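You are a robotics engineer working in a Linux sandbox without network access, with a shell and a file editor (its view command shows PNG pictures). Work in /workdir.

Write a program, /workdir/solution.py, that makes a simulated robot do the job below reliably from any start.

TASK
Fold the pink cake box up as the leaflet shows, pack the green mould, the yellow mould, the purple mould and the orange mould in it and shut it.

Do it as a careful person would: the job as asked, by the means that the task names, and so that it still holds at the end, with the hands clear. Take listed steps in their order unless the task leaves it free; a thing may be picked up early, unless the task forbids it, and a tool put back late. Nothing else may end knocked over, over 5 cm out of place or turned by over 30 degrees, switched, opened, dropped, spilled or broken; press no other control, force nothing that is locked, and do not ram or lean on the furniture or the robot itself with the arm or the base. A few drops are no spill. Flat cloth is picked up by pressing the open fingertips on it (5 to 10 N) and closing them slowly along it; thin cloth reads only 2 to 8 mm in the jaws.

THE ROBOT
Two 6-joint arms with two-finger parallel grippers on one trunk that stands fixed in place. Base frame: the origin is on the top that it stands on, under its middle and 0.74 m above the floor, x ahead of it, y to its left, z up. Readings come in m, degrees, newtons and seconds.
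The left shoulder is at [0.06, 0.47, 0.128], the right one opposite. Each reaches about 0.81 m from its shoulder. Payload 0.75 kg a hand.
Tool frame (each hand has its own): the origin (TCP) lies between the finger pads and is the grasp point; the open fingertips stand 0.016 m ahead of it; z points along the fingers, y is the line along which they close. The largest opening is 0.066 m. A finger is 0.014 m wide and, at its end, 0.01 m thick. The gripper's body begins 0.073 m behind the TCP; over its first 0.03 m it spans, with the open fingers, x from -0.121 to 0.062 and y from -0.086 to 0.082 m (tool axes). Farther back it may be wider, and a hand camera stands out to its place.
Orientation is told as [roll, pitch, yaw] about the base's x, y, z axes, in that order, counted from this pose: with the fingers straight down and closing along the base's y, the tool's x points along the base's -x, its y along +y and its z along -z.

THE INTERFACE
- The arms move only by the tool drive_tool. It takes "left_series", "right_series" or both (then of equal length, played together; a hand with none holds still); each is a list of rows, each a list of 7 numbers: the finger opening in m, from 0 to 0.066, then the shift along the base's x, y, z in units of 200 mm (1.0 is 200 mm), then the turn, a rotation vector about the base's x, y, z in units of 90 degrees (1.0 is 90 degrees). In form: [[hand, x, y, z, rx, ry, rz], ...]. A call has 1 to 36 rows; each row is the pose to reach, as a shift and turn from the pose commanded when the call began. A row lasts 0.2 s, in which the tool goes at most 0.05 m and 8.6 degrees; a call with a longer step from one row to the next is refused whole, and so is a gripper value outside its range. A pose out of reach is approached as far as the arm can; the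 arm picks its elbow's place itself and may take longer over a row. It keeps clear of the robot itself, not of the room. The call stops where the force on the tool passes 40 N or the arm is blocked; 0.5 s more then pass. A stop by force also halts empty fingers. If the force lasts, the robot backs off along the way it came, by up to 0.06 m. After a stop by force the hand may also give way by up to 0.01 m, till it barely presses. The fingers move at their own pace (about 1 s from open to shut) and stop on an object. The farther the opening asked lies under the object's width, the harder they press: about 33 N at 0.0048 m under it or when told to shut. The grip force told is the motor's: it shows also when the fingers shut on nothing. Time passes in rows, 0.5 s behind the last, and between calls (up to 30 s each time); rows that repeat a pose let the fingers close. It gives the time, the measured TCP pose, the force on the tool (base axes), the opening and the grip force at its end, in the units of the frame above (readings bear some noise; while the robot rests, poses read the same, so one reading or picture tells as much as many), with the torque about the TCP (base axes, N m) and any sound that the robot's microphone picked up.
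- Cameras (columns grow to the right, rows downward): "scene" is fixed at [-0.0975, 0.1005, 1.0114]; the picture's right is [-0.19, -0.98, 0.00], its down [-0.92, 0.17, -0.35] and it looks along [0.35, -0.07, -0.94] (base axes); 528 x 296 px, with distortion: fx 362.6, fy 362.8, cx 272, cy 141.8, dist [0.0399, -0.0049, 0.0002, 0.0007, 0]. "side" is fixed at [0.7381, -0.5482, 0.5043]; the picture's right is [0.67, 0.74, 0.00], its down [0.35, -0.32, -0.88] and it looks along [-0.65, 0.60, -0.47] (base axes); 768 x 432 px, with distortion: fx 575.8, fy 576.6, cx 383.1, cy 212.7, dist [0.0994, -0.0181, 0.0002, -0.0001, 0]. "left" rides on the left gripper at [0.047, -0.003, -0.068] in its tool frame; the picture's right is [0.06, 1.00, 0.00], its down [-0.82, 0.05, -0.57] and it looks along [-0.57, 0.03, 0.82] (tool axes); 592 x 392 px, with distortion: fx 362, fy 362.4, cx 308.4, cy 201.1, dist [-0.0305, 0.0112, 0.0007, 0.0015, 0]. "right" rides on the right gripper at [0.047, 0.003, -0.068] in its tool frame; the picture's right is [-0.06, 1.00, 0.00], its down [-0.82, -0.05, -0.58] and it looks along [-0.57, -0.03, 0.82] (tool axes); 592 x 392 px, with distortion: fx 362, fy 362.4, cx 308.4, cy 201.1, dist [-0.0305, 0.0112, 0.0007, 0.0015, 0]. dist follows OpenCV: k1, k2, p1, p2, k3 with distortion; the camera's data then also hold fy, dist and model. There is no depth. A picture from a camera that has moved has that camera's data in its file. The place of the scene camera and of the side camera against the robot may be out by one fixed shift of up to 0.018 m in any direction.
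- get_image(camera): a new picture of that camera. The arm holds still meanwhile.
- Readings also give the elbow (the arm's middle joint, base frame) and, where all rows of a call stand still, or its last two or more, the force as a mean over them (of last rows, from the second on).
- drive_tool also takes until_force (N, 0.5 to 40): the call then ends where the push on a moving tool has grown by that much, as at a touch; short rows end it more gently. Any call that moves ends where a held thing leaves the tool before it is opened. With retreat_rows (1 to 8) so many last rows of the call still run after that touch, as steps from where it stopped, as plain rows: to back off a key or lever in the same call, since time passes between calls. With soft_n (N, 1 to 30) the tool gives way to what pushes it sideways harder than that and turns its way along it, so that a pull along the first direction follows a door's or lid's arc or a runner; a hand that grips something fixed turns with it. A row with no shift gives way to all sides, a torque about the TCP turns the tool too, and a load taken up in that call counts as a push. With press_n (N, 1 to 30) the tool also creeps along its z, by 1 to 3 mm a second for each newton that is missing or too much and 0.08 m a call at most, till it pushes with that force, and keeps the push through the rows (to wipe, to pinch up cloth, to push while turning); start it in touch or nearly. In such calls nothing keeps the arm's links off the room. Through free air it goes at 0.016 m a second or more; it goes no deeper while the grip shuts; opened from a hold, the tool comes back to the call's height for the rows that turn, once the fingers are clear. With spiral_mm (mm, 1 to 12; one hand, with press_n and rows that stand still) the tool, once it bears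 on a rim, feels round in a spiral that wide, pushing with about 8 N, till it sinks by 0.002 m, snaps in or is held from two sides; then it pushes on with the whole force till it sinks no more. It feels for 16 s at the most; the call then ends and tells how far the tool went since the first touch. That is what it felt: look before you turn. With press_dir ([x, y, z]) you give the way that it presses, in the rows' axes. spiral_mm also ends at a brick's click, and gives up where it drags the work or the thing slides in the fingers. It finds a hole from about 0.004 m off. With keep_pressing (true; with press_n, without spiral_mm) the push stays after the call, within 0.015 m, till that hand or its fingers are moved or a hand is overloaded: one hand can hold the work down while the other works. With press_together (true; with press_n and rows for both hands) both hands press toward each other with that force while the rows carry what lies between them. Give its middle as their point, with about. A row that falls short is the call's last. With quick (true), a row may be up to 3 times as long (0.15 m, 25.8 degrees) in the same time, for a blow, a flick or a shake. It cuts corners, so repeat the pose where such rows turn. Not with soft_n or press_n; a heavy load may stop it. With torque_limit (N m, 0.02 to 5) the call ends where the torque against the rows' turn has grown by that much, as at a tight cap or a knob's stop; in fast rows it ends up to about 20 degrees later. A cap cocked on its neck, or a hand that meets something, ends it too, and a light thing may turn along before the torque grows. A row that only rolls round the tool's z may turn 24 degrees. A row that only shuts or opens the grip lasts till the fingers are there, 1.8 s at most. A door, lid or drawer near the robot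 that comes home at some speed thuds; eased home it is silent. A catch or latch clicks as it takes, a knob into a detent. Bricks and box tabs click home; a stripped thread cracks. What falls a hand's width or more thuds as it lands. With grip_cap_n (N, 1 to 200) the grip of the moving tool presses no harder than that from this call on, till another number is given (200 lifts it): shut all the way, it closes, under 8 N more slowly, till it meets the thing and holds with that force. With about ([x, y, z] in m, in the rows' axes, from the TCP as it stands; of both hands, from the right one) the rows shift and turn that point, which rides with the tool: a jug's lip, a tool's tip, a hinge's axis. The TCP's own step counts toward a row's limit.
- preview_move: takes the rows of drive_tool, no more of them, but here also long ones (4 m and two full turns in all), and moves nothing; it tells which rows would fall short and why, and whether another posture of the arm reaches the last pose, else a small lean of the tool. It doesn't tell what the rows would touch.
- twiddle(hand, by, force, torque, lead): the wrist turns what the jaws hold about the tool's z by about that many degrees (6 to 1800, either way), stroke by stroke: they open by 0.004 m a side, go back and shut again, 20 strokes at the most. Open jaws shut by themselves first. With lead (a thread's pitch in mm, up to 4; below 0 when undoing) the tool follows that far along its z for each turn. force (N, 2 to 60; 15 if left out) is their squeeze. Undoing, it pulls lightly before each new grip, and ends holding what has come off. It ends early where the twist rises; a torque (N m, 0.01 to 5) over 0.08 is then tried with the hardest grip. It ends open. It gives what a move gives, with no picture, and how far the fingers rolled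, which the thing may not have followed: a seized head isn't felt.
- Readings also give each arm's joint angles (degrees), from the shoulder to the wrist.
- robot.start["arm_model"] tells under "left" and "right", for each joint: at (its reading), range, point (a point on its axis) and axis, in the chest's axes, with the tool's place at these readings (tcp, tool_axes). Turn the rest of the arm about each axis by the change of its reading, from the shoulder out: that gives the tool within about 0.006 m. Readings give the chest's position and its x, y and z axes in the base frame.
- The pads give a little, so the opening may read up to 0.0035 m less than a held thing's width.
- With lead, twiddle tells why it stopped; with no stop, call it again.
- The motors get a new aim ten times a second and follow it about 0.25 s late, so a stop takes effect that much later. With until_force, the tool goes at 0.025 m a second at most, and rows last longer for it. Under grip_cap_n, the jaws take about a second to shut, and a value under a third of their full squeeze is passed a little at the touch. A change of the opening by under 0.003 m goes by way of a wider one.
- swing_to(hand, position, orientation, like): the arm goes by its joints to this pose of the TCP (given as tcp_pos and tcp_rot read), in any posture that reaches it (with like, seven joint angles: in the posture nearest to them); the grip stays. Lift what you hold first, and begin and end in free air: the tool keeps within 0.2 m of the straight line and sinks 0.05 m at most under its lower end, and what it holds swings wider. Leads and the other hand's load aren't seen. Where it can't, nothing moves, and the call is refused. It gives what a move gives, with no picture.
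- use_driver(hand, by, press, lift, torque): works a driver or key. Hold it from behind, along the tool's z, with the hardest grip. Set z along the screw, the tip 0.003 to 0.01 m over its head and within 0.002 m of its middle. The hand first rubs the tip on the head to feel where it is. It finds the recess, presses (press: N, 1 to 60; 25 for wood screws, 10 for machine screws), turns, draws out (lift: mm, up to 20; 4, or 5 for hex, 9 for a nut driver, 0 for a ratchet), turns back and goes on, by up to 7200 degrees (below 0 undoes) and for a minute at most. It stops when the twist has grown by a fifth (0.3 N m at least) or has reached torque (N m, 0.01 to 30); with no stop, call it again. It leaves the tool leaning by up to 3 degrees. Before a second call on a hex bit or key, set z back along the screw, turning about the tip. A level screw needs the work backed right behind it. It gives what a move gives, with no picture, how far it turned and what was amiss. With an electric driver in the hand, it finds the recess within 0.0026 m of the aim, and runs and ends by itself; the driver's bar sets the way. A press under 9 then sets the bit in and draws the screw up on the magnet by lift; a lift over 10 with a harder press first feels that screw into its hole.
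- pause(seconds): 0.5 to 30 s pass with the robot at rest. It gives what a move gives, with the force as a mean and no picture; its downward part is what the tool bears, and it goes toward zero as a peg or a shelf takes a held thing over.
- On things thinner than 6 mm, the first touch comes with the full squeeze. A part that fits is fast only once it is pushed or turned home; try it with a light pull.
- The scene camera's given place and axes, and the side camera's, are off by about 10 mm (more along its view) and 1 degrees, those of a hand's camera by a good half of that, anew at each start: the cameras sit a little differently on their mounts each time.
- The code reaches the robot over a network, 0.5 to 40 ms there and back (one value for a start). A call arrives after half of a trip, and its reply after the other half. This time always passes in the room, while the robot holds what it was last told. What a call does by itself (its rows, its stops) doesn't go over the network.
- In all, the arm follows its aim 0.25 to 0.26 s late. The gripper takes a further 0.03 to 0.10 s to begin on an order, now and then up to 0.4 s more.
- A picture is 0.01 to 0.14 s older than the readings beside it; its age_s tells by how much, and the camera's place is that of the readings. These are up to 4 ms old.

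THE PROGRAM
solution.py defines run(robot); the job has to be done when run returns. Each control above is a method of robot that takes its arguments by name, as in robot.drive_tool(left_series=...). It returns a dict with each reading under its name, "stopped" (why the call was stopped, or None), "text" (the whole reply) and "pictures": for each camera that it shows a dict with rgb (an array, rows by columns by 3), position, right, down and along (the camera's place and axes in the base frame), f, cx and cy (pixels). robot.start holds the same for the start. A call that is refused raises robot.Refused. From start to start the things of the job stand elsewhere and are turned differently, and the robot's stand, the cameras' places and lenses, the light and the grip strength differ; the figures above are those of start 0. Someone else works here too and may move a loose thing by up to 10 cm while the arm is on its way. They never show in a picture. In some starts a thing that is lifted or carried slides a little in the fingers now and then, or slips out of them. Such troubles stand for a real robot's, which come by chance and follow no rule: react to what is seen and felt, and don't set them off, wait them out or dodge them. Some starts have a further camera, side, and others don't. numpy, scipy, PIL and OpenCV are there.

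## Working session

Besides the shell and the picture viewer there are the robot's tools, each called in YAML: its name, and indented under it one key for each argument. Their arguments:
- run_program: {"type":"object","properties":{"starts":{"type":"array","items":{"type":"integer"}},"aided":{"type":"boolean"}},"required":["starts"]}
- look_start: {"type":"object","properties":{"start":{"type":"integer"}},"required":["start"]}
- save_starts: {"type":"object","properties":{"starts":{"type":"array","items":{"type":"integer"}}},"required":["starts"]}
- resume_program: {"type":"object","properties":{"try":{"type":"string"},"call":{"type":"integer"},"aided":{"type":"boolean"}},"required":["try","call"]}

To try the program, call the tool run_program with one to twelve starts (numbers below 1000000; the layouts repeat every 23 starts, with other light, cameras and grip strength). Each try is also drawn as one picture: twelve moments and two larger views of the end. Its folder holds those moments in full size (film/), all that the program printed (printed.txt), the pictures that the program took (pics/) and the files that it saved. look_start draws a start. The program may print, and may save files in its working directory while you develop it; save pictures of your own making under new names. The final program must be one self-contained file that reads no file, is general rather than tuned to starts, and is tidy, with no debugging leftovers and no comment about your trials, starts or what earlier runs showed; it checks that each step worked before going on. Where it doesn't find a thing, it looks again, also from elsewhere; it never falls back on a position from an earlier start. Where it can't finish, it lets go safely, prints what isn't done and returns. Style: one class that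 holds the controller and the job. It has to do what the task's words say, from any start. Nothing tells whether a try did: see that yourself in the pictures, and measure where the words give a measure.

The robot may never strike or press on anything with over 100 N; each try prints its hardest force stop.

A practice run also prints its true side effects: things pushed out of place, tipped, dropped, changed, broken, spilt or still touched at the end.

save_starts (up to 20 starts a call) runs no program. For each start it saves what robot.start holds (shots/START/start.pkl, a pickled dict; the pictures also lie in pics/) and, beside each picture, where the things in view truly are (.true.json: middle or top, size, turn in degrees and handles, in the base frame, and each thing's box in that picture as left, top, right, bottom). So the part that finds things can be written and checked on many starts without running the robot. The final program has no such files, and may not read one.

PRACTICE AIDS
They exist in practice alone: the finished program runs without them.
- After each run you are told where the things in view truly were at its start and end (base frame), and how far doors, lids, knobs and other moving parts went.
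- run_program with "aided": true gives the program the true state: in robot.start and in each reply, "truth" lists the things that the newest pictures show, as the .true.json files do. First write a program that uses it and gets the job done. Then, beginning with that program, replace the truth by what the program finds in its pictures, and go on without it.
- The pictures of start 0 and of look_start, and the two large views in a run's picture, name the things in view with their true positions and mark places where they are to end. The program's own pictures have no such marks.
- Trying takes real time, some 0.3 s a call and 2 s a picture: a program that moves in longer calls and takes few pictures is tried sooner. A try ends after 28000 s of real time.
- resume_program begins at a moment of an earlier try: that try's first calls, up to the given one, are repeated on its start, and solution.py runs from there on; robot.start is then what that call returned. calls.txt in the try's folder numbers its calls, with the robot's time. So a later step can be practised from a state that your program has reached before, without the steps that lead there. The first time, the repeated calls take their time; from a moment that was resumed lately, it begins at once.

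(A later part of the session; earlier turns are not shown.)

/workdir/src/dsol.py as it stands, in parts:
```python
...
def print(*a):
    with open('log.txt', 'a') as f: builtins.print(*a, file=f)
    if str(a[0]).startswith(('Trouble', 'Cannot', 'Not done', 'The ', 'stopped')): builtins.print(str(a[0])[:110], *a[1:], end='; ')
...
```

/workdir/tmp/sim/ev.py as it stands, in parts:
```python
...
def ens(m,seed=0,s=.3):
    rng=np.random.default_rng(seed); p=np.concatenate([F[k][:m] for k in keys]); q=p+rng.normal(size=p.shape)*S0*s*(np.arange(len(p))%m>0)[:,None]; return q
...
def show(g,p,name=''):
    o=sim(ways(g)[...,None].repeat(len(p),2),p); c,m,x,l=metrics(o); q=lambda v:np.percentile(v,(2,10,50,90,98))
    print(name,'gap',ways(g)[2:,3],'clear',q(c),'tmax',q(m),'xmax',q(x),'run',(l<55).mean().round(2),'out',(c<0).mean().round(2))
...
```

```bash
cd /workdir/src; sed -n 1,430p d_job.py
```

```text
    def get_bearings(self):
        """Find the blank, the moulds and the table's edge, and calibrate arms and cameras on the blank."""
        for hand in (RIGHT, LEFT):
            self.park(hand)
        for _ in range(3):
            scene = self.photograph('scene')
            if not self.find_blank(scene):
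                self.est['x'] = np.nan
                above = ((h, self.viewpoint(h, 200 * X, 60 * SIDE[h], 20, 420, 0)) for h in SIDE)
                if not any(map(self.find_blank, starmap(self.view_from, above))):
                    continue
            self.edge = self.find_edge([scene])
            self.note_moulds(scene)
            views = self.survey(RIGHT) + self.survey(LEFT)
            later = self.photograph('scene')
            unmoved = abs(later.vote - scene.vote)[self.outline(scene, self.placed())].mean() < .06
            if unmoved and self.calibrate(later, views):
                self.edge = self.find_edge([later] + views)
                self.note_moulds(later)
                self.board = list(self.moulds.values())
                self.seen = dict(self.est)
                return
        raise RuntimeError('the blank was not found')

    def measure(self, views, loose):
        """Fit pose and angles, starting from the best mix of what was last seen and what is expected."""
        expected = {name: self.est[name] for name in FOLDS if self.est[name] != self.seen[name]}
        pose, mixes = dict(x=12, y=12, yaw=4), []
        self.search(views, pose, 2)
        for share in np.linspace(0, 1, 9):
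            self.est.update({name: a + share * (self.seen[name] - a) for name, a in expected.items()})
            mixes.append((self.overlap(views) - 6 * share, {name: self.est[name] for name in expected}))
        self.est.update(max(mixes, key=lambda mix: mix[0])[1])
        flat_wings = [name for name in ('wing+', 'wing-') if self.est[name] < 45]
        limp = ['back', *flat_wings] if self.est['back'] else []
        loose = dict.fromkeys(limp, 6) | dict.fromkeys(expected, 8) | loose
        self.search(views, pose | loose, 4)
        creased = {name: 1.5 for name in FOLDS if self.est[name]}
        priors = self.priors(pose | creased | dict.fromkeys(loose, 4))
        for view in views:
            priors |= self.wobble(view.name, *((.1, .5) if view.camera in SIDE else (.04, .5)))
        self.refine(views, priors)
        fitting = sum((abs(self.misfit(view)) < 1.5).sum() for view in views)
        return fitting / max(60, sum(view.expected for view in views))

    def assume(self, angles, spread):
        """Take these panels to stand at about these angles, whatever was seen of them before."""
        self.est.update(angles)
        self.seen.update(angles)
        self.disturbed = dict.fromkeys(angles, spread)

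    def recognise(self, views):
        """Measure the box in these views. If it fits badly, it may have been bent, moved or turned."""
        expected, best = dict(self.est), (.5, None)
        bent = {name: 12 for name in FOLDS if self.est[name]} | self.disturbed
        here, *beside = sorted(product((0, -70, 70), repeat=2), key=norm)
        for loose, shift in [(self.disturbed, here), (bent, here), (bent, None),
                             *product([self.disturbed], beside)]:
            if shift:
                self.est.update(x=expected['x'] + shift[0], y=expected['y'] + shift[1])
            else:
                self.seek(views[-1])
            self.search(views, dict(x=30, y=30, yaw=10), 2)
            support = self.measure(views, loose) if self.overlap(views) > 0 else 0
            if support > best[0] + .03:
                best = support, dict(self.est)
            self.est.update(expected)
            if best[0] > (.6 if loose is bent else .72):
                break
        if best[1]:
            self.est.update(best[1])
            self.seen, self.disturbed = best[1], {}
        return bool(best[1])

    def look(self, *hands, lean=42, flaps=()):
        """Measure the box again, with the scene camera and these hands' cameras or the free one."""
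        for azimuths in ((50, 70, 30, 90), (90, 20, 70, 110), (20, 50, 0)):
            views = []
            for hand in hands or [OTHER[self.holder]]:
                k, middle = SIDE[hand], self.on_box(-15, 0, 25 + 45 * sin(self.est['back']))

                def plan(azimuth, distance, roll):
                    return [self.viewpoint(hand, middle, k * azimuth, lean, distance, k * (azimuth + roll))]

                choices = product(azimuths, (340, 400), (180, 135, 225, 90, 270))
                views.append(self.view_from(hand, *self.choose(hand, plan, choices, margin=15, room=50)))
            views.append(self.photograph('scene'))
            if self.recognise(views):
                for name in flaps:
                    self.trace(views, name)
                    self.seen[name] = self.est[name]
                for view in views[::-1]:
                    self.note_moulds(view)
                return
        raise RuntimeError('the box was not recognised')

    # ---- Holding the box

    def across(self, x, y, heading, side=1):
        """A maker of way points in the upright plane through (x, y) of the box, across a crease.

        It takes the distance out and up, the pitch of the line along which the jaws close, and the
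        opening. With `face` -1 or 1 the place is that of the inner or outer finger's pad.
        """
        origin, out = self.on_box(x, y, 0), self.turned(turn(Z, heading) @ X)

        def way(r, z, pitch, gap=0, face=0, lean=0, press=0):
            pitched = turn(np.cross(out, Z), pitch)
            return Way(origin + r * out + z * Z - pitched @ out * face * gap / 2,
                       pitched @ turn(out, lean) @ frame(-Z, side * out), gap, -press * Z)

        return way

    def fingertip(self, x, y, z, azimuth, lean, roll=0):
        """Shut fingers that touch the point (x, y, z) of the box from above."""
        rise = (7 * abs(cos(roll)) + 10 * abs(sin(roll))) * sin(lean)
        return [Way(self.on_box(x, y, z + rise), self.turned(tilt(azimuth, lean, roll)))]

    def press_down(self, hand, choices, force, height=14, **options):
        """Press on the box with a fingertip, in the first of these ways that has room."""
        way, = self.choose(hand, self.fingertip, choices, **options)
        self.travel(hand, moved(way, height * Z))
        self.move(hand, way, pressing(way, force), speed=40)

    def tangent(self, name, x, y, axes, angles):
        """Shut fingers that touch the outer face of a panel at its point (x, y)."""
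        point, panel = self.on_panel(name, x, y, 0, angles)
        local = SHUT_FINGERS @ axes.T @ panel + (x, y, 0)
        within = (local @ SLABS[name].normals[2:].T - SLABS[name].offsets[2:]).max(1) < 1
        return Way(point - panel[:, 2] * local[within, 2].max(), axes)

    def check_grip(self, hand, thickness, what):
        if self.opening(hand) < thickness:
            raise RuntimeError(f'{what} is not in the {hand} hand')

    def pinch_wall(self, hand, ways, force):
        """Take a wall between the fingers and press the box down on the table by it."""
        above, astride = ways[:2]
        self.travel(hand, above)
        self.move(hand, astride)
        self.move(hand, astride._replace(gap=0))
        self.move(hand, pressing(astride._replace(gap=0), force), rest=1)
        self.check_grip(hand, 1, 'the wall')
        self.holder, self.trail[hand] = hand, []

    def grab_front(self, hand, y, force=8, sides=(-1, 1), then=lambda way: []):
        """Hold the front wall at y from its middle, with room for the way points that `then` gives."""
        k = SIDE[hand]

        def plan(side, more):
            at = partial(self.across(54.1, k * (y + more / 2), 0, side * k), lean=-k * (20 + more))
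            return [at(*radial(75, 89), 30), at(*radial(38, 89), 30), *then(at(*radial(38, 89)))]

        self.pinch_wall(hand, self.choose(hand, plan, product(sides, (0, 10, 18)),
                                          touch=side_wall(1)[1:] + side_wall(-1)[1:]), force)
        self.est['front'] = 89

    def grab_side(self, hand):
        k = SIDE[hand]

        def plan(side, lean, x):
            way = self.across(x, 104.8 * k, 90 * k, side * k)(*radial(42, 90), 34, lean=lean * k)
            return [backed(way, 36), way]

        touch = side_wall(k) + ['front ear' + SIGN[k], 'back ear' + SIGN[k]]
        choices = (1, 25, 12), (1, 32, 14), (1, 25, 20), (-1, 32, 14)
        self.pinch_wall(hand, self.choose(hand, plan, choices, touch=touch), 10)

    def let_go(self):
        if self.holder:
            hand, self.holder = self.holder, None
            self.lift(hand, 0)
            self.withdraw(hand, 45, 30)
            self.park(hand)

    def by_edge(self, *spots):
        """The box's y and yaw for this table, from those for a narrow, a middling and a deep one."""
        return [np.interp(self.edge, (260, 310, 355), values) for values in zip(*spots)]

    def offer_lid(self, k):
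        """Hold the box by one side so that the other hand can reach the lid from its side."""
        spots = {1: ((-55, -10), (-40, -8), (-30, 0)), -1: ((45, 8), (30, 0), (20, 0))}
        self.steady(HAND[-k], 'side', *self.by_edge(*spots[k]))

    def spot(self, y, yaw=0):
        """The place for the box near y: clear of the moulds' board, and far from the trunk."""
        start, placed = self.on_box(0, 0, 0), self.placed()
        place = np.array([min(270, self.edge - 62 - 60 * sin(abs(yaw))), y, 0.])
        for _ in range(8 if self.board else 0):
            board = start + (self.board - place) @ turn(Z, yaw - self.est['yaw'])
            if min(to_panel(board, name, *at) for name, at in placed.items()) < 45:
                place[1] -= 5
        return place

    def slide(self, y, yaw=0):
        """Slide the held box along the table, if it is not there yet."""
        way, start = self.aim(self.holder), self.on_box(0, 0, 0)
        place, angle = self.spot(y, yaw), yaw - self.est['yaw']
        if norm(place - start) < 15 and abs(angle) < 5:
            return False
        turns = [(start + u * (place - start), turn(Z, u * angle)) for u in np.linspace(0, 1, 5)]
        ways = [Way(centre + t @ (way.tip - start), t @ way.axes, 0, -2 * Z) for centre, t in turns]
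        self.move(self.holder, *ways, ways[-1]._replace(push=way.push))
        self.trail[self.holder] = []
        self.est.update(zip(POSE, (*place[:2], yaw)))
        self.check_grip(self.holder, 1, 'the wall')
        return True

    def steady(self, hand, grip, y, yaw=0):
        """Have a hand hold the box at y: by the front wall, `grip` from its middle, or by the side."""
        fresh = (self.holder, self.grip) != (hand, grip) or self.opening(hand) < 1
        if fresh:
            self.let_go()
            if grip == 'side':
                self.grab_side(hand)
            else:
                self.grab_front(hand, grip)
            self.grip = grip
        if self.slide(y, yaw) or fresh:
            self.look()

    def stand(self, hand, grip, y):
        """Have the box stand free and straight at y."""
        if self.holder or norm(self.spot(y) - self.on_box(0, 0, 0)) > 40 or abs(self.est['yaw']) > 10:
            self.steady(hand, grip, y)
            self.let_go()
            self.look(LEFT, lean=33)

    # ---- Front and back wall

    def drag(self, place, yaw, force=6):
        """Press a fingertip of each hand on the flat blank and slide it."""
        start, first, ways = self.on_box(0, 0, 0), self.est['yaw'], {}

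        def plan(k, point, lean):
            tip, axes = (point[0], k * point[1], 3 + 10 * sin(lean)), tilt(90 * k, lean, 90 * k)
            return [Way(start + u * (place - start) + turn(Z, a) @ tip, turn(Z, a / 2) @ axes)
                    for u, a in line((0, first), (1, yaw), 7)]

        def pull(ways):
            pulling = [b._replace(push=force * (.3 * unit(b.tip - a.tip) - Z)) for a, b in pairwise(ways)]
            return [*pulling, ways[-1], moved(ways[-1], 20 * Z)]

        for hand in (RIGHT, LEFT):
            choices = product([SIDE[hand]], ((-15, 130), (25, 115), (-30, 95)), (15, 5, 25))
            ways[hand] = self.choose(hand, plan, choices, alone=True)
            self.travel(hand, moved(ways[hand][0], 15 * Z))
        self.move_both({h: [w[0], pressing(w[0], force)] for h, w in ways.items()}, 40)
        self.move_both({h: pull(w) for h, w in ways.items()}, 50)
        self.est.update(zip(POSE, (*place[:2], yaw)))

    def to_edge(self, slack=1):
        """Lay the blank so that its front wall overhangs the table and its lid is clear of the trunk."""
        y, yaw = self.by_edge((-165, 20), (-152, 19), (-145, 5))
        place = np.array([self.edge - 12 - (turn(Z, yaw) @ (54.1, -25, 0))[0], y, 0])
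        for _ in range(4):
            miss = np.subtract(self.pose(), (*place[:2], yaw))
            if (abs(miss) < slack * np.array([10, 13, 5])).all():
                return
            self.drag(place, yaw)
            self.look(LEFT, RIGHT)
        raise RuntimeError('the blank does not slide to the edge')

    @staticmethod
    def scoop(at, length, angle, gap, depth, lean):
        """The outer finger under the free end of a flap that stands at this angle."""
        finger = max(angle, 42)
        r = length * cos(angle) + 1.5 * sin(angle) - depth * cos(finger)
        z = 1.5 + length * sin(angle) - 1.5 * cos(angle) - depth * sin(finger)
        return at(r, z, finger - 90, gap, 1, lean)

    def fold_front(self):
        """Scoop the overhanging front wall up, pinch it and overbend it so that it rests upright."""
        self.to_edge()
        at = self.across(54.1, -25, 0, -1)

        def plan(lean, pinch):
            reach = (74, 14, -30), (66, -22, -35), (44, -22, -48)
            sweep = (0, 66), (16, 60), (32, 50), (42, 34), (pinch - 6, 20), (pinch, 12)
            ways = [at(r, z, pitch, OPEN, 1, lean) for r, z, pitch in reach]
            ways += [self.scoop(at, 56.5, a, gap, 20, lean * min(1, (pinch - a) / 30)) for a, gap in sweep]
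            overbend = [at(*radial(40, a), press=3) for a in span(pinch, 149, 10)]
            return [*ways, at(*radial(40, pinch)), *overbend]

        choices = (0, 54), (15, 60), (25, 66), (35, 70)
        ways = self.choose(RIGHT, plan, choices, slice(10), touch=PANELS, alone=True)
        self.park(LEFT)
        self.travel(RIGHT, ways[0])
        self.press_down(LEFT, [(38, 45, 3, 110, lean) for lean in (30, 38, 45)], 16)
        self.move(RIGHT, *ways[1:9], speed=55)
        self.move(RIGHT, ways[9], rest=2)
        self.est['front'] = 60
        self.check_grip(RIGHT, 1, 'the front wall')
        self.lift(LEFT, 15)
        self.park(LEFT)
        self.move(RIGHT, *ways[10:])
        self.wait(12)
        self.move(RIGHT, *[at(*radial(40, a), press=2) for a in span(149, 90, 10)])
        self.withdraw(RIGHT, 40, 30)
        self.est.update({'front': 88, 'front ear+': -12, 'front ear-': -12})
        self.look(LEFT, RIGHT)

    def fold_back(self, top=150):
        """Tip the blank to get a finger under the lid's end, then lay the lid over the base and back."""
        def sweep(y, length, axes):
            def pinch(angle):
                lag = angle - 30 * max(0, angle - 110) / (top - 110)
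                out, up = np.dot((161, length), cos([angle, lag])), np.dot((161, length), sin([angle, lag]))
                return Way(self.on_box(-54.1 - out, y, 1.5 + up), turn(self.turned(Y), lag - 50) @ axes)

            return [pinch(a) for a in (50, 65, 80, 95, 110, 120, 130, 138, 145, top)]

        def plan(first, last):
            at, rise = self.across(-54.1, -20, 180), ((18, 66), (26, 56), (35, 40), (42, 26), (50, 14))
            lean = partial(np.interp, xp=(18, 50), fp=(first, last))
            return [*[at(r, 26, -48, OPEN, 1, first) for r in (219, 183)],
                    *[self.scoop(at, 211, a, gap, 28, lean(a)) for a, gap in rise],
                    *sweep(-20, 22, at(0, 0, -40, lean=last).axes)]

        def tipped(way):
            return swung(way, self.on_box(0, 229, 0), self.turned(X), -24)

        self.to_edge(1.6)
        ways = self.choose(RIGHT, plan, product((-20, -32, -10), (-20, -30, -40)), touch=PANELS, alone=True)
        self.travel(RIGHT, ways[0])
        self.grab_front(LEFT, 50, 2, (1,), tipped)
        level = self.aim(LEFT)
        self.move(LEFT, *tipped(level))
        self.check_grip(LEFT, 1, 'the front wall')
        self.move(RIGHT, ways[1], speed=60)
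        self.move(LEFT, tipped(level)[0], level)
        self.withdraw(LEFT, 40, 30)
        self.holder = None
        self.press_down(LEFT, [(10, 150, 3, 90, lean) for lean in (35, 28)], 15, 30)
        self.move(RIGHT, *ways[2:7])
        self.move(RIGHT, ways[7], rest=2)
        self.assume({'back': 34, 'lid': 12, 'tuck': 3}, 8)
        self.check_grip(RIGHT, 1, 'the lid')
        self.measure([self.photograph(camera) for camera in (LEFT, 'scene')], self.disturbed)
        x, y, z = self.in_box(self.tool(RIGHT, self.true_joints(RIGHT))[0])
        ways = sweep(y, np.clip(np.hypot(x + 54.1, z) - 163, 10, 50), ways[7].axes)
        self.move(RIGHT, *ways[1:], speed=120)
        self.est.update(back=138, lid=15, tuck=-32)
        self.lift(LEFT, 15)
        self.press_down(LEFT, [(-8, 60, 22, 90, lean) for lean in (20, 30, 12)], 12, 40,
                        touch=('lid', 'back', 'wing+'))
        self.wait(12)
        self.lift(LEFT, 40)
        self.park(LEFT)
        self.move(RIGHT, *ways[-2:2:-1], speed=150)
        self.withdraw(RIGHT, 45, 30)
        self.assume({'back': 91, 'lid': 1, 'tuck': -12, 'back ear+': -27, 'back ear-': -27}, 12)
        self.look(LEFT, RIGHT)

    def straighten_back(self, k, angle=88.5):
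        """Push the back wall upright, with a finger behind the lid's wing."""
        hand, wing = HAND[k], 'wing' + SIGN[k]

        def plan(lean):
            axes = self.turned(tilt(90 * k, lean))
            ways = [self.tangent(wing, -184, k * 122, axes, {'back': a})
                    for a in (min(self.est['back'], angle) - 7, angle, angle - 6)]
            return [backed(ways[0], 40), *ways, backed(ways[-1], 40)]

        ways = self.choose(hand, plan, ((20,), (28,), (35,)), touch=(wing, 'lid', 'tuck'))
        self.travel(hand, ways[0])
        self.move(hand, *ways[1:3], speed=50, rest=2)
        self.move(hand, *ways[3:])
        self.est['back'] = angle
        self.look()

    # ---- Ears and side walls

    def fold_ear(self, wall, k):
        """Sweep an ear inward with the shut fingers and hold it overbent."""
        hand, name, front = HAND[k], f'{wall} ear{SIGN[k]}', wall == 'front'
        spots = {1: ((-90, -10), (-90, -8), (-90, -4)), -1: ((-38, 15), (-58, 9), (-66, 5))}
        self.steady(OTHER[hand], 72, *self.by_edge(*spots[k]))
        first = self.est[name] - 14
        inward, outward = [first, *span(first, 160, 13)], span(160, 66, 24)

        def plan(azimuths, leans, radii):
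            ways = []
            for angle in (*inward, *outward):
                azimuth, lean, r = (np.interp(angle, (-40, 0, 50, 100, 150), np.resize(v, 5))
                                    for v in (azimuths, leans, radii))
                axes = self.turned(tilt(k * azimuth, lean, 180 - k * azimuth))
                ways.append(self.tangent(name, 83 if front else -83, k * (105 + r), axes, {name: angle}))
            return [moved(ways[0], self.turned((0 if front else -8, 0, 45))), *ways, backed(ways[-1], 45)]

        choices = [(0, 12, 34), (40, 16, 34), (55, 24, 34)] if front else [
            ((a, min(a - 12, 78), 50, 28, 5), (lean, max(lean - 3, 42), 42, 36, 34), (42, 42, 40, 36, 35))
            for a, lean in ((84, 49), (88, 46), (90, 53), (78, 52), (98, 42), (108, 38))]
        ways = self.choose(hand, plan, choices, touch=[name], room=9, skip=3)
        self.travel(hand, ways[0])
        self.move(hand, *ways[1:len(inward) + 1], speed=70)
        self.wait(3)
        self.move(hand, *ways[len(inward) + 1:], speed=100)
        self.est[name] = 85
        self.look(flaps=[name])

    @staticmethod
    def on_flap(outer, top, inner, distance):
        """Out and up of a point on the inner wall's outer face, for these angles of the three creases."""
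        headings = outer, outer + top, outer + top + inner, outer + top + inner - 90
        lengths = 56.1, 6.8, distance, 1.5
        return np.dot(lengths, cos(headings)), 1.5 + np.dot(lengths, sin(headings))

    def raise_side(self, k):
        """Tip the box so that a finger gets under a side flap, and bend the flap up."""
        hand, names = HAND[k], side_wall(k)
        holder = OTHER[hand]
        self.steady(holder, *((72, -90) if k > 0 else (50, 0)))

        def plan(x, lean):
            at = partial(self.across(x, 108.2 * k, 90 * k, k), lean=lean * k)

            def under(outer, top):
                r, z = self.on_flap(outer, top, top, np.interp(outer, (55, 90), (33, 28)))
                pitch = np.clip(outer + 2 * top - 125, -46, -10)
                return at(r + 10 * cos(pitch), z + 10 * sin(pitch), pitch)

            return [at(135, 44, -48), at(86, 44, -48), *[under(a, .35 * a) for a in span(22, 90, 10)],
                    under(90, 45), at(20, 85, -10), at(65, 90, -10), at(70, 125, -10)]

        ways = self.choose(hand, plan, ((8, 12), (8, 20), (15, 12)), touch=names)
        self.travel(hand, ways[0])
        held = self.aim(holder)
        rest, angle = (110, 15) if self.est['outer' + SIGN[-k]] > 25 else (229, 12)
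        up = [moved(held, 0), *swung(held, self.on_box(0, -k * rest, 0), self.turned(X), k * angle)]
```

```bash
cd /workdir/tmp/sim; ls; cat sim.py; cat ev.py; cat /workdir/src/dry.py
```

```text
ev.py
f0.txt
f1.txt
fit.py
fit0.pkl
fit1.pkl
o0.txt
o1.txt
opt.py
pv.py
sim.py
import numpy as np, pickle
R=np.pi/180
def geo(lid,tuck,ot,ol):
    L=(lid+1.4)*R; T=L+tuck*R; H=np.array([-52.7,57.9]); u=np.array([np.sin(L),np.cos(L)]); v=np.array([np.sin(T),np.cos(T)])
    A=H+104.5*u; a=A+ot*v+1.5*np.array([-v[1],v[0]]); b=A-ol*u+1.5*np.array([-u[1],u[0]])
    d=a-b; return np.array([*(a+b)/2,np.arctan2(d[1],d[0]),np.hypot(*d)])
def ways(g): return np.array([[*geo(*r[:4]),r[4]] for r in g])
HEAD=[(0,70,24,16,0),(0,80,24,18,3),(12,92,26,22,5),(25,94,32,31,5),(36,92,37,38,4)]
OLD=HEAD+[(44,116,37,39,3),(58,116,36,39,3),(66,114,31,38,3),(73,108,22,38,3),(79,100,12,38,3)]
NEW=HEAD+[(44,130,37,39,3),(56,130,37,39,3),(66,124,33,38,3),(73,112,23,38,3),(79,100,12,38,3)]
# params: name, mean, sd (log if flagged)
P=[('yl',np.log(120),.5),('hl',0.3,.4),('pk',.3,.3),('th0',25,6),('kt',np.log(2.),.5),('mut',np.log(.5),.3),('muf',np.log(.8),.3),('dx',0,2.),('dz',0,2.),('dg',0,1.5),('K',np.log(1.3),.3),('W',np.log(1.2),.3),('er',20,5),('wf',.15,.15),('kb',np.log(3.),.5)]
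M0=np.array([p[1] for p in P]); S0=np.array([p[2] for p in P])
def sim(W,p,n=260,hold=120):
    # W: (ways,5,N)
    yl,hl,pk,th0,kt,mut,muf,dx,dz,dg,K,Wt,er,wf,kb=p.T
    yl,kt,mut,muf,K,Wt,kb=map(np.exp,(yl,kt,mut,muf,K,Wt,kb)); N=len(p); z=lambda:np.zeros(N)
    xb,l,t,ex,ez,s1,s2,sb,tl,bx=z(),z(),z()+70*R,z(),z(),z(),z(),z(),z(),z(); tt=z(); out=[]; kc=4.; tmax=t.copy()
    er=np.clip(er,8,40); last=None; prev=W[0].copy(); prev[1]+=12; prev[0]+=6
    for w in W:
        for i in range(n+hold):
            c=prev+(w-prev)*min(1,(i+1)/n)
            wx,wz=np.cos(c[2]),np.sin(c[2]); g=(c[3]+dg)/2; cx=c[0]+dx+ex; cz=c[1]+dz+ez
            L=l+1.4*R; ux,uz=np.sin(L),np.cos(L); vx,vz=np.sin(L+t),np.cos(L+t); hx=xb+bx-52.7
            p1x,p1z=cx-g*wx-hx,cz-g*wz-57.9; a1=p1x*ux+p1z*uz; pen1=1.5-(-p1x*uz+p1z*ux)
            Ax,Az=104.5*ux,104.5*uz; p2x,p2z=cx+g*wx-hx-Ax,cz+g*wz-57.9-Az; a2=p2x*vx+p2z*vz; pen2=1.5-(-p2x*vz+p2z*vx)
            Ex,Ez=50*vx-1.5*vz,50*vz+1.5*vx; pe=(Ex-p2x)*wx+(Ez-p2z)*wz; end=(a2>50)
            n2x,n2z=np.where(end,wx,-vz),np.where(end,wz,vx); pen2=np.where(end,pe,pen2); q2x,q2z=np.where(end,Ex,p2x),np.where(end,Ez,p2z)
            N1=kc*np.clip(pen1,0,20)*(a1<105); N2=kc*np.clip(pen2,0,20)*(a2>-1)*(pen2<8)
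            t2=np.where(end,(p2x-Ex)*wz-(p2z-Ez)*wx,a2); t2x,t2z=np.where(end,wz,vx),np.where(end,-wx,vz)
            if last is not None:
                s1=np.clip(s1+kc*(a1-last[0]),-muf*N1,muf*N1); s2=np.clip(s2+kc*(t2-last[1])*(end==last[2]),-muf*N2,muf*N2)
            last=a1,t2,end
            f1x,f1z=N1*uz+s1*ux,-N1*ux+s1*uz; f2x,f2z=-N2*n2x+s2*t2x,-N2*n2z+s2*t2z
            Tt=q2z*f2x-q2x*f2z; Tl=p1z*f1x-p1x*f1z+(q2z+Az)*f2x-(q2x+Ax)*f2z
            Fx,Fz=f1x+f2x,f1z+f2z
            dl=(Tl-tl)*2.2e-6*4; dt=(Tt-tt)*3e-5; dxb=.06*(Fx-sb); dbx=.06*(Fx-kb*bx)
            l=l+dl; t=t+dt; xb=xb+dxb; bx=bx+dbx; lim=mut*np.clip(Wt-Fz,0,None); sb=np.clip(sb+4*dxb,-lim,lim)
            ld=l/R; Y=yl*(1+hl*(ld-30)/60+pk*np.exp(-((ld-th0)/10)**2)+wf*np.clip((ld-25)/15,0,1)*0)
            tl=np.clip(tl+yl/er*dl/R,-Y,Y)
            td=t/R; tt=np.minimum(tt+kt*dt/R,kt*(50+.405*(td-120))-kt*wf*20)
            ex=ex+.06*(-Fx-K*ex); ez=ez+.06*(-Fz-c[4]-K*ez); tmax=np.maximum(tmax,t)
        prev=w; out.append((l/R,t/R,xb,ex,ez,tmax/R))
    return np.array(out)  # ways,6,N
if __name__=='__main__':
    import time; np.set_printoptions(precision=0,suppress=True,linewidth=200)
    t0=time.time(); p=M0[None].repeat(3,0); p[:,0]+=(-.5,0,.5); o=sim(ways(OLD)[...,None].repeat(3,2),p); print(time.time()-t0)
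    for i in range(3): print(o[:,:5,i].T)
from sim import *
np.set_printoptions(precision=0,suppress=True,linewidth=220)
F=pickle.load(open('fit0.pkl','rb'))|pickle.load(open('fit1.pkl','rb')); keys=sorted(F)
def ens(m,seed=0,s=.3):
    rng=np.random.default_rng(seed); p=np.concatenate([F[k][:m] for k in keys]); q=p+rng.normal(size=p.shape)*S0*s*(np.arange(len(p))%m>0)[:,None]; return q
def metrics(o):
    l,t=o[:,0],o[:,1]; N=l.shape[1]
    tip=-52.7+104.5*np.sin((l+1.4)*R)+50*np.sin((l+t+1.4)*R); tz=57.9+104.5*np.cos((l+1.4)*R)+50*np.cos((l+t+1.4)*R)
    clear=np.array([51-np.interp(-58,-np.minimum.accumulate(tz[:,i]),tip[:,i]) for i in range(N)])
    return clear,o[-1,5],o[:,2].max(0),l[-2]
def show(g,p,name=''):
    o=sim(ways(g)[...,None].repeat(len(p),2),p); c,m,x,l=metrics(o); q=lambda v:np.percentile(v,(2,10,50,90,98))
    print(name,'gap',ways(g)[2:,3],'clear',q(c),'tmax',q(m),'xmax',q(x),'run',(l<55).mean().round(2),'out',(c<0).mean().round(2))
if __name__=='__main__':
    p=ens(12); show(OLD,p,'old'); show(NEW,p,'new')
    TAIL=[(66,120,34,39,3),(73,110,23,38,3),(79,100,12,38,3)]
    show(HEAD+[(44,123,37,39,3),(56,123,37,39,3)]+TAIL,p,'mid')
    show(HEAD+[(44,128,43,43,3),(56,128,43,43,3)]+TAIL,p,'deep')
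    show(HEAD[:3]+[(22,110,33,33,5),(32,124,40,40,5),(42,128,43,43,3),(56,128,43,43,3)]+TAIL,p,'prog')
    show(HEAD[:3]+[(22,110,33,33,5),(32,124,40,40,5),(42,126,43,43,3),(56,126,43,43,3),(66,124,41,43,3)]+TAIL[1:],p,'prog2')
"""kinematic dry run: perfect robot, every step succeeds"""
import sys,pickle,time; sys.path.insert(0,'../dev')
import dsol; from dsol import *
import lay
dsol.SAVE=False; dsol.VERBOSE='-v' in sys.argv
EDGE={6:310,8:310,12:260,7:410,9:410,18:410,19:410}
STREAM=[]
class Robot:
    class Refused(Exception): pass
    def __init__(s,n):
        s.start=pickle.load(open(f'/workdir/shots/{n}/start.pkl','rb')); s.t=0; s.k=Packer(s); s.q=dict(s.k.joints); s.c={h:s.k.tcp(h,s.q[h]) for h in SIDE}; s.g={h:.066 for h in SIDE}
    def reply(s):
        r=dict(s.start,time=s.t,stopped=None,text='')
        for h in SIDE:
            p,R=s.k.tcp(h,s.q[h]); r[h+'_tcp_pos']=p/1e3; r[h+'_tcp_rot']=Rotation.from_matrix(R@DOWN).as_euler('xyz',degrees=True); r[h+'_joint angles']=np.insert(s.q[h],2,0); r[h+'_finger_gap']=max(s.g[h],.004)
        return r
    def swing_to(s,hand,position,orientation,like):
        STREAM.append(np.r_[position,orientation,like])
        s.c[hand]=np.array(position)*1e3,Rotation.from_euler('xyz',orientation,degrees=True).as_matrix()@DOWN; s.q[hand]=np.array(like)[JOINTS]; s.t+=2.5; return s.reply()
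    def drive_tool(s,**k):
        STREAM.extend(np.ravel(v)*1. for v in k.values())
        for h in SIDE:
            p0,R0=s.c[h]
            for row in k.get(h+'_series',[]):
                row=np.array(row); p=p0+row[1:4]*200; R=spin(row[4:]*90)@R0; f=3 if k.get('quick') else 1
                if norm(p-s.c[h][0])>50*f or norm(between(s.c[h][1],R))>8.6*f: print('!! REFUSED',h,norm(p-s.c[h][0]).round(),norm(between(s.c[h][1],R)).round(1),[x.name for x in traceback.extract_stack()[-7:-4]])
                s.q[h]=s.k.solve(h,Way(p+TIP*R[:,2],R),s.q[h]); s.c[h]=p,R; s.g[h]=row[0]
        s.t+=.5+.2*len(k.get('left_series') or k['right_series']); return s.reply()
    def get_image(s,camera): s.t+=1.2; return {'pictures':s.start['pictures']}
    def pause(s,seconds): s.t+=seconds; return s.reply()
class Dry(Dbg):
    def photograph(s,c): s.robot.get_image(camera=c)
    def get_bearings(s):
        for h in(RIGHT,LEFT): s.park(h)
        tr=lay.things(s.no); b=[x for x in tr if x['name']=='pink cake box'][0]; s.est.update(x=b['centre'][0]*1e3,y=b['centre'][1]*1e3,yaw=b['yaw']-90); s.edge=EDGE.get(s.no,360)
        s.moulds=dict(zip(COLOURS,np.unique([x['centre'] for x in tr if x['name']=='mould'],axis=0)*1e3-10.5*Z)); s.board=list(s.moulds.values()); n=len(s.survey(RIGHT)+s.survey(LEFT)); s.seen=dict(s.est)
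        if n<18: print('views',n)
    def search(s,*a): pass
    def overlap(s,v): return 1
    def measure(s,v,l): s.clicks=1; return 1
    def note_moulds(s,v): return []
    def sight(s,v,c): s.flip=-getattr(s,'flip',1); r=unit(np.array([s.flip*.3,0,-1])); return s.moulds[c]+19.5*Z-200*r,r
    def pack(s,c): super().pack(c); s.moulds[c]=s.on_box(-14,44*list(COLOURS).index(c)-66,3)
    def is_packed(s,c): return s.est['tuck']>40 or super().is_packed(c)
    def fold_ear(s,w,k):
        super().fold_ear(w,k)
        if w=='back': s.est['back']=75
    def take(s,step): s.aimed=step.aim; return Packer.take(s,step)
    def trace(s,v,n): pass
class Syn(Dbg):
    """synthetic pictures of what the program expects"""
    def photograph(s,c):
        rb=s.robot.rb; k=rb.k; p=dict(rb.start['pictures'][c]); p['dist']=np.zeros(5); s.robot.get_image(camera=c)
        if c in SIDE:
            tip,R=k.tool(c,rb.q[c]); p['position']=(tip+R@k.mount[c][0])/1e3; p['right'],p['down'],p['along']=(R@k.mount[c][1]).T
        if s.seen: k.est.update({a:s.est[a] for a in(*POSE,*FOLDS)})
        else: b=[x for x in lay.things(s.no) if x['name']=='pink cake box'][0]; k.est.update(x=b['centre'][0]*1e3,y=b['centre'][1]*1e3,yaw=b['yaw']-90)
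        if not k.moulds: k.moulds=dict(zip(COLOURS,np.unique([x['centre'] for x in lay.things(s.no) if x['name']=='mould'],axis=0)*1e3-10.5*Z))
        for i,m in enumerate(COLOURS):
            if s.seen and m not in s.moulds: k.moulds[m]=k.on_box(-14,44*i-66,3)
        v=k.develop(c,p); H,W=v.vote.shape; G=np.stack(np.meshgrid(np.arange(W),np.arange(H)),-1).reshape(-1,2); eye,r=k.rays(v,G)
        im=np.where(((eye-r*eye[2]/r[:,2:])[:,:1]<EDGE.get(s.no,360)),[90,140,160],[150,150,140]); m=cv2.dilate(k.outline(v,k.placed()).astype(np.uint8),np.ones((7,7))).ravel()>0
        im[np.nonzero(m)[0][meets_pink(eye,r[m],k.placed())]]=230,160,180
        for n,col in zip(COLOURS,((20,160,60),(220,190,20),(100,20,170),(240,100,20))): im[norm(np.cross(k.moulds[n]+19.5*Z-eye,unit(r)))<21]=col
        p['rgb']=im.reshape(H,W,3).astype(np.uint8); s.clicks=1; return s.develop(c,p)
import builtins
for n in [int(a) for a in sys.argv[1:] if a[0]!='-']:
    t=time.time(); s=(Syn if '-s' in sys.argv else Dry)(Spy(Robot(n))); s.no=n; s.aimed=''; dsol.print=lambda *a:builtins.print(*a,'<',s.aimed[4:]); print('==',n); s.work(); print(round(s.robot.t),'s',s.robot.n,'calls, cpu',round(time.time()-t))

import os
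if 'OUT' in os.environ: np.save(os.environ['OUT'],np.concatenate(STREAM))
```

```bash
cd /workdir/src; cat dbg.py; cat ed.py; ls /workdir/runs/077_start56 | head -80 | tr '\n' ' '
```

```text
import pickle, sys, time, traceback
np.set_printoptions(precision=1, suppress=True, linewidth=220)
NAMES = {'front': 'front wall', 'back': 'back wall', 'lid': 'lid', 'tuck': 'tuck flap'}
for k_, n_ in (('+', 'right '), ('-', 'left ')):
    NAMES.update({'front ear' + k_: n_ + 'front ear', 'back ear' + k_: n_ + 'back ear', 'outer' + k_: n_ + 'outer wall',
                  'top' + k_: n_ + 'wall top', 'inner' + k_: n_ + 'inner wall', 'wing' + k_: n_ + 'lid wing'})
SHORT = lambda n: n.replace('front ear', 'fe').replace('back ear', 'be').replace('outer', 'o').replace('inner', 'i')
import builtins
def print(*a):
    with open('log.txt', 'a') as f: builtins.print(*a, file=f)
    if str(a[0]).startswith(('Trouble', 'Cannot', 'Not done', 'The ', 'stopped')): builtins.print(str(a[0])[:110], *a[1:], end='; ')
VERBOSE = False; SAVE = True; SIDECAM = False; SPLIT = False; TRACESHUT = False; SPOIL = False; GOOD = SHUTTING


class Spy:
    def __init__(s, rb):
        s.rb = rb; s.n = 0; s.start = rb.start; s.Refused = rb.Refused; s.tr = {}; s.when = {}; s.box = None; s.tm = []; s.t = 0; s.take(rb.start)
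    def take(s, r):
        s.t = r.get('time', s.t)
        for t in r.get('truth') or ():
            if t['name'] == 'pink cake box': s.box = t
            for k, n in NAMES.items():
                if t['name'] == 'pink cake box ' + n: s.tr[k] = t['now']; s.when[k] = s.n
        if r.get('truth'): s.tm = [t for t in r['truth'] if t['name'] == 'mould'] or s.tm
        if r.get('stopped'): print(f'    STOP #{s.n}', r['stopped'][:90], [np.round(r[h + '_wrist_force']) for h in SIDE])
        for l in r.get('text', '').splitlines():
            if any(w in l for w in ('click', 'thud', 'crack', 'out of reach')): print(f'    NOTE #{s.n}', l[:200])
        return r
    def __getattr__(s, k):
        def f(**a): s.n += 1; return s.take(getattr(s.rb, k)(**a))
        return f


class Dbg(Packer):
    shown = {}; left = 99; nlog = 0; stop_at = None; raw = {}
    def state(s): return {k: v for k, v in s.__dict__.items() if k not in ('robot', 'raw', 'stop_at')} | {'reading': {k: v for k, v in s.reading.items() if k != 'pictures'}}
    def mark(s, name): pickle.dump(s.state() | {'n': s.robot.n, 't': s.robot.t}, open(f'at_{name}.pkl', 'wb'))
    def truth(s):
        b = s.robot.box
        return dict(s.robot.tr, x=b['centre'][0] * 1e3, y=b['centre'][1] * 1e3, yaw=b['yaw'] - 90, tilt=b['tilt']) if b else {}
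    def develop(s, camera, picture):
        v = super().develop(camera, picture); s.raw = dict(list(s.raw.items())[-24:]); s.raw[v.name] = (camera, picture, {k: x for k, x in s.reading.items() if k not in ('pictures', 'truth')}); return v
    def dump(s, tag, views, before):
        s.nlog += 1
        if SAVE: pickle.dump(dict(tag=tag, state=before, pics=[s.raw[v.name] for v in views], truth=s.truth(), tm=s.robot.tm), open(f'look{s.nlog:02d}.pkl', 'wb'))
    def calibrate(s, scene, views):
        before = pickle.loads(pickle.dumps(s.state())); ok = super().calibrate(scene, views); s.dump('cal', [scene] + views, before)
        print('  cal', ok, 'support', [round(100 * s.support(v)) for v in [scene] + views], 'own', np.std([s.vector(v.name) for v in views], 0).round(2).tolist())
        if VERBOSE:
            for h in SIDE: print('  ', h, s.vector(h + ' joints'), s.vector(h), s.vector(h + ' foot'))
        s.report('cal'); return ok
    def measure(s, views, loose):
        before = pickle.loads(pickle.dumps(s.state())); q = super().measure(views, loose); s.dump('look', views, before | {'disturbed': loose}); s.report(f'look{s.nlog} {q:.2f}'); return q
    def report(s, tag):
        t = s.truth(); o = f'  {tag} t{s.robot.t:.0f} ({s.est["x"]:.0f} {s.est["y"]:.0f} {s.est["yaw"]:.0f})'
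        if t: o += ' err' + str(np.array([s.est[k] - t[k] for k in POSE])) + (f' tilt{t["tilt"]}' if t['tilt'] else '')
        for k in FOLDS:
            fresh = k in t and s.robot.when[k] >= s.robot.n - 4; e = s.est[k] - t[k] if fresh else 0
            if abs(s.est[k] - s.shown.get(k, 0)) > 4 or abs(e) > 5:
                o += f' {SHORT(k)}={s.est[k]:.0f}' + (f'[{t[k]:.0f}]' if abs(e) > 2 else ''); s.shown = {**s.shown, k: s.est[k]}
        print(o)
    def locate(s, colour):
        p = super().locate(colour)
        if s.robot.tm:
            M = np.array([t['centre'] for t in s.robot.tm]) * 1e3 - 10.5 * Z; print('  mould', p, 'err', p - M[norm(M - p).argmin()])
        return p
    def choose(s, hand, plan, choices, part=slice(None), **o):
        choices = list(choices); ways = super().choose(hand, plan, choices, part, **o); r = s.rate(hand, ways[part], **o)
        if r < (1 if VERBOSE else .5):
            q = None; m = []
            for w in ways[part]: q = s.solve(hand, w, q); m.append((s.margin(hand, q), s.clearance(hand, q, w.gap, o.get('skip', 2), o.get('touch', ()), o.get('alone', False))))
            m = np.array(m); print('    tight', plan.__qualname__.split('.')[1], hand, next(c for c in choices if all(np.allclose(a.tip, b.tip) and np.allclose(a.axes, b.axes) for a, b in zip(plan(*c), ways))), 'margin %.0f@%d room %.0f@%d' % (m[:, 0].min(), m[:, 0].argmin(), m[:, 1].min(), m[:, 1].argmin()))
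        return ways
    def play(s, tracks, **o):
        for h, t in tracks.items():
            m = min(s.margin(h, r[0]) for r in t) if not o else 9
            if m < 2: print('    !! margin', h, round(m), traceback.extract_stack()[-3].name)
            if o:
                c = min(s.clearance(h, r[0], r[1]) for r in t)
                if c < 0: print('    !! travel room', h, round(c), traceback.extract_stack()[-3].name)
        super().play(tracks, **o)
        if SIDECAM and not o: s.shoot(); s.say(traceback.extract_stack()[-3].name + ':' + str(traceback.extract_stack()[-3].lineno), *tracks)
    def move(s, hand, *ways, **o):
        if s.tracing and o.get('speed') == 45:
            out = []
            for w in ways:
                super().move(hand, w, **o); s.eye = RIGHT if s.est['lid'] < 25 else 'side'; s.shoot(); t = s.truth(); e = s.tool(hand, s.true_joints(hand))[0] - w.tip
                out.append(f"{t['lid']:.0f}/{t['tuck']:.0f} x{t['x']:.0f}t{t['tilt']:.0f} e{e[0]:.0f},{e[2]:.0f}")
            return print('  SHUT', ' | '.join(out))
        if not SPLIT: return super().move(hand, *ways, **o)
        for w in ways: super().move(hand, w, **o)
    def shoot(s):
        try: r = s.robot.take(s.robot.rb.get_image(camera=s.eye))
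        except s.robot.Refused: s.eye = 'scene'; return s.shoot()
        s.robot.n += 1; cv2.imwrite(f's{s.robot.n}.png', r['pictures'][s.eye]['rgb'][..., ::-1])
    eye = 'side'
    def say(s, tag, *hs):
        t = s.truth(); o = f'    {tag} #{s.robot.n}'
        for h in hs: o += f' {h[0].upper()}e{s.tool(h, s.true_joints(h))[0] - s.aim(h).tip} F{np.round(s.reading[h + "_wrist_force"])} g{s.opening(h):.1f}'
        last = getattr(s, 'last', {}); s.last = t
        print(o, ' '.join(f'{SHORT(k)}={v:.0f}' for k, v in t.items() if abs(v - last.get(k, v)) > 1.5))
    def take(s, step):
        aim = step.aim
        if s.stop_at and s.stop_at in aim: raise SystemExit
        name = aim[4:].replace(' ', '_'); print(f'{name} #{s.robot.n}')
        if SAVE: s.mark(f'{name}_{s.robot.n}')
        s.left -= 1
        if s.left < 0: raise SystemExit
        return super().take(step)
    def shut(s):
        s.tracing = TRACESHUT
        global SHUTTING, SPOIL
        SHUTTING = GOOD[:4] + ((56, 90, 30, 39, 3), (66, 75, 25, 38, 3), (73, 70, 15, 38, 3), (79, 70, 10, 38, 3)) if SPOIL else GOOD; SPOIL = False
        if TRACESHUT and s.est['lid'] < 25:
            mid = s.on_box(10, 0, 70)
            s.travel(RIGHT, *s.choose(RIGHT, lambda a, d, r: [s.viewpoint(RIGHT, mid, a, 72, d, a - r)], product((-80, -65, -50), (330, 380), (180, 135, 225)), margin=15, room=50))
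        try: super().shut()
        finally: s.tracing = False
    tracing = False
    def trace(s, views, name):
        super().trace(views, name); print(f'  trace {s.est[name]:.0f}[{s.truth().get(name, 999):.0f}]')


def go(robot, stop_at=None, steps=99):
    if robot.start['time'] > 0:
        import glob
        def far(f):
            d = pickle.load(open(f, 'rb')); r = d['reading']
            return abs(d.get('t', -9) - robot.start['time']) / 2 + max(abs(np.subtract(r[h + '_joint angles'], robot.start[h + '_joint angles'])).max() for h in SIDE)
        f = min(sorted(glob.glob('/workdir/runs/*/at_*.pkl')), key=far); d = pickle.load(open(f, 'rb')); r = d['reading']; assert far(f) < 3
        print('  resumed', f)
        s = Dbg.__new__(Dbg); s.robot = Spy(robot); s.robot.n = d.pop('n'); s.anchored = set(SIDE); s.__dict__.update(d); s.reading = robot.start if 'left_tcp_pos' in robot.start else r
    else: s = Dbg(Spy(robot))
    s.stop_at = stop_at; s.left = steps
    try: s.work()
    except SystemExit: s.mark('end'); print('stopped at', s.robot.n)
    return s
def sub(f,a,b,n=1):
    s=open(f).read(); assert s.count(a)>=1,(f,a); assert n==0 or s.count(a)==1,('many',f,a); open(f,'w').write(s.replace(a,b))
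def meth(f,name,text):
    import re
    s=open(f).read(); m=re.search(r'^    (@staticmethod\n    )?def '+name+r'\(',s,re.M); e=re.search(r'^(    (def |@|# ----)|def |\ndef )',s[m.end():],re.M)
    open(f,'w').write(s[:m.start()]+(text.strip('\n')+'\n\n' if text else '')+(s[m.end()+e.start():] if e else ''))
A,B,C,D='a_head.py','b_arm.py','c_see.py','d_job.py'
at_back_ear+_folded_133.pkl at_back_ear-_folded_111.pkl at_back_wall_folded_80.pkl at_blank_found_0.pkl at_front_ear+_folded_152.pkl at_front_ear-_folded_126.pkl at_front_wall_folded_44.pkl at_green_mould_packed_253.pkl at_lid_shut_377.pkl at_lid_shut_423.pkl at_orange_mould_packed_315.pkl at_purple_mould_packed_298.pkl at_side_flap+_raised_159.pkl at_side_flap-_raised_169.pkl at_side_wall+_locked_219.pkl at_side_wall-_locked_191.pkl at_tuck_flap_folded_332.pkl at_wing+_folded_349.pkl at_wing-_folded_357.pkl at_yellow_mould_packed_281.pkl calls.txt film film.png log.txt look01.pkl look02.pkl look03.pkl look04.pkl look05.pkl look06.pkl look07.pkl look08.pkl look09.pkl look10.pkl look11.pkl look12.pkl look13.pkl look14.pkl look15.pkl look16.pkl look17.pkl look18.pkl look19.pkl look20.pkl look21.pkl look22.pkl look23.pkl look24.pkl look25.pkl look26.pkl look27.pkl look28.pkl look29.pkl look30.pkl look31.pkl look32.pkl look33.pkl look34.pkl look35.pkl look36.pkl look37.pkl pics printed.txt s388.png s390.png s392.png s394.png s396.png s398.png s404.png s408.png s410.png s412.png s414.png s416.png s442.png s444.png s446.png s448.png s450.png 
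```

```bash
cd /workdir/tmp/sim; export OMP_NUM_THREADS=1; sed -i 's/def sim(W,p,n=260,hold=120):/STOP=[1e3]\ndef sim(W,p,n=260,hold=120):/; s/dxb=.06\*(Fx-sb);/dxb=.06*(Fx-sb-1.2*np.clip(xb-STOP[0],0,None));/' sim.py; cat > ev2.py <<'E'
from ev import *
import sim as S
G=[(0,70,24,16,0),(0,80,24,18,3),(11, 97, 27, 24, 5), (22, 114, 29, 31, 5), (32, 127, 33, 35, 5), (44, 126, 40, 42, 4),(56, 129, 43, 43, 4), (66, 121, 33, 40, 3), (73, 110, 23, 38, 3), (79, 100, 12, 38, 3)]
p=ens(12,s=.5); print(len(p))
for st in (1e3,8,4,0,-3):
    S.STOP[0]=st; show(G,p,f'stop {st}')
E
time python3 ev2.py
```

```text
264
stop 1000.0 gap [36. 35. 33. 40. 40. 39. 39. 40.] clear [ 7. 14. 17. 21. 51.] tmax [122. 125. 128. 132. 140.] xmax [ 0.  1.  2.  5. 66.] run 0.06 out 0.01
stop 8 gap [36. 35. 33. 40. 40. 39. 39. 40.] clear [ 7. 14. 17. 20. 23.] tmax [122. 125. 128. 132. 136.] xmax [ 0.  1.  2.  5. 10.] run 0.0 out 0.01
stop 4 gap [36. 35. 33. 40. 40. 39. 39. 40.] clear [ 7. 14. 17. 20. 21.] tmax [122. 125. 128. 132. 134.] xmax [0. 1. 2. 4. 5.] run 0.0 out 0.01
stop 0 gap [36. 35. 33. 40. 40. 39. 39. 40.] clear [ 7. 13. 16. 19. 20.] tmax [121. 124. 127. 130. 132.] xmax [0. 0. 1. 1. 2.] run 0.0 out 0.01
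stop -3 gap [36. 35. 33. 40. 40. 39. 39. 40.] clear [ 2. 11. 14. 16. 18.] tmax [118. 120. 124. 127. 128.] xmax [-3. -3. -2. -2. -1.] run 0.0 out 0.02
real	0m6.361s
user	0m6.331s
sys	0m0.016s
```

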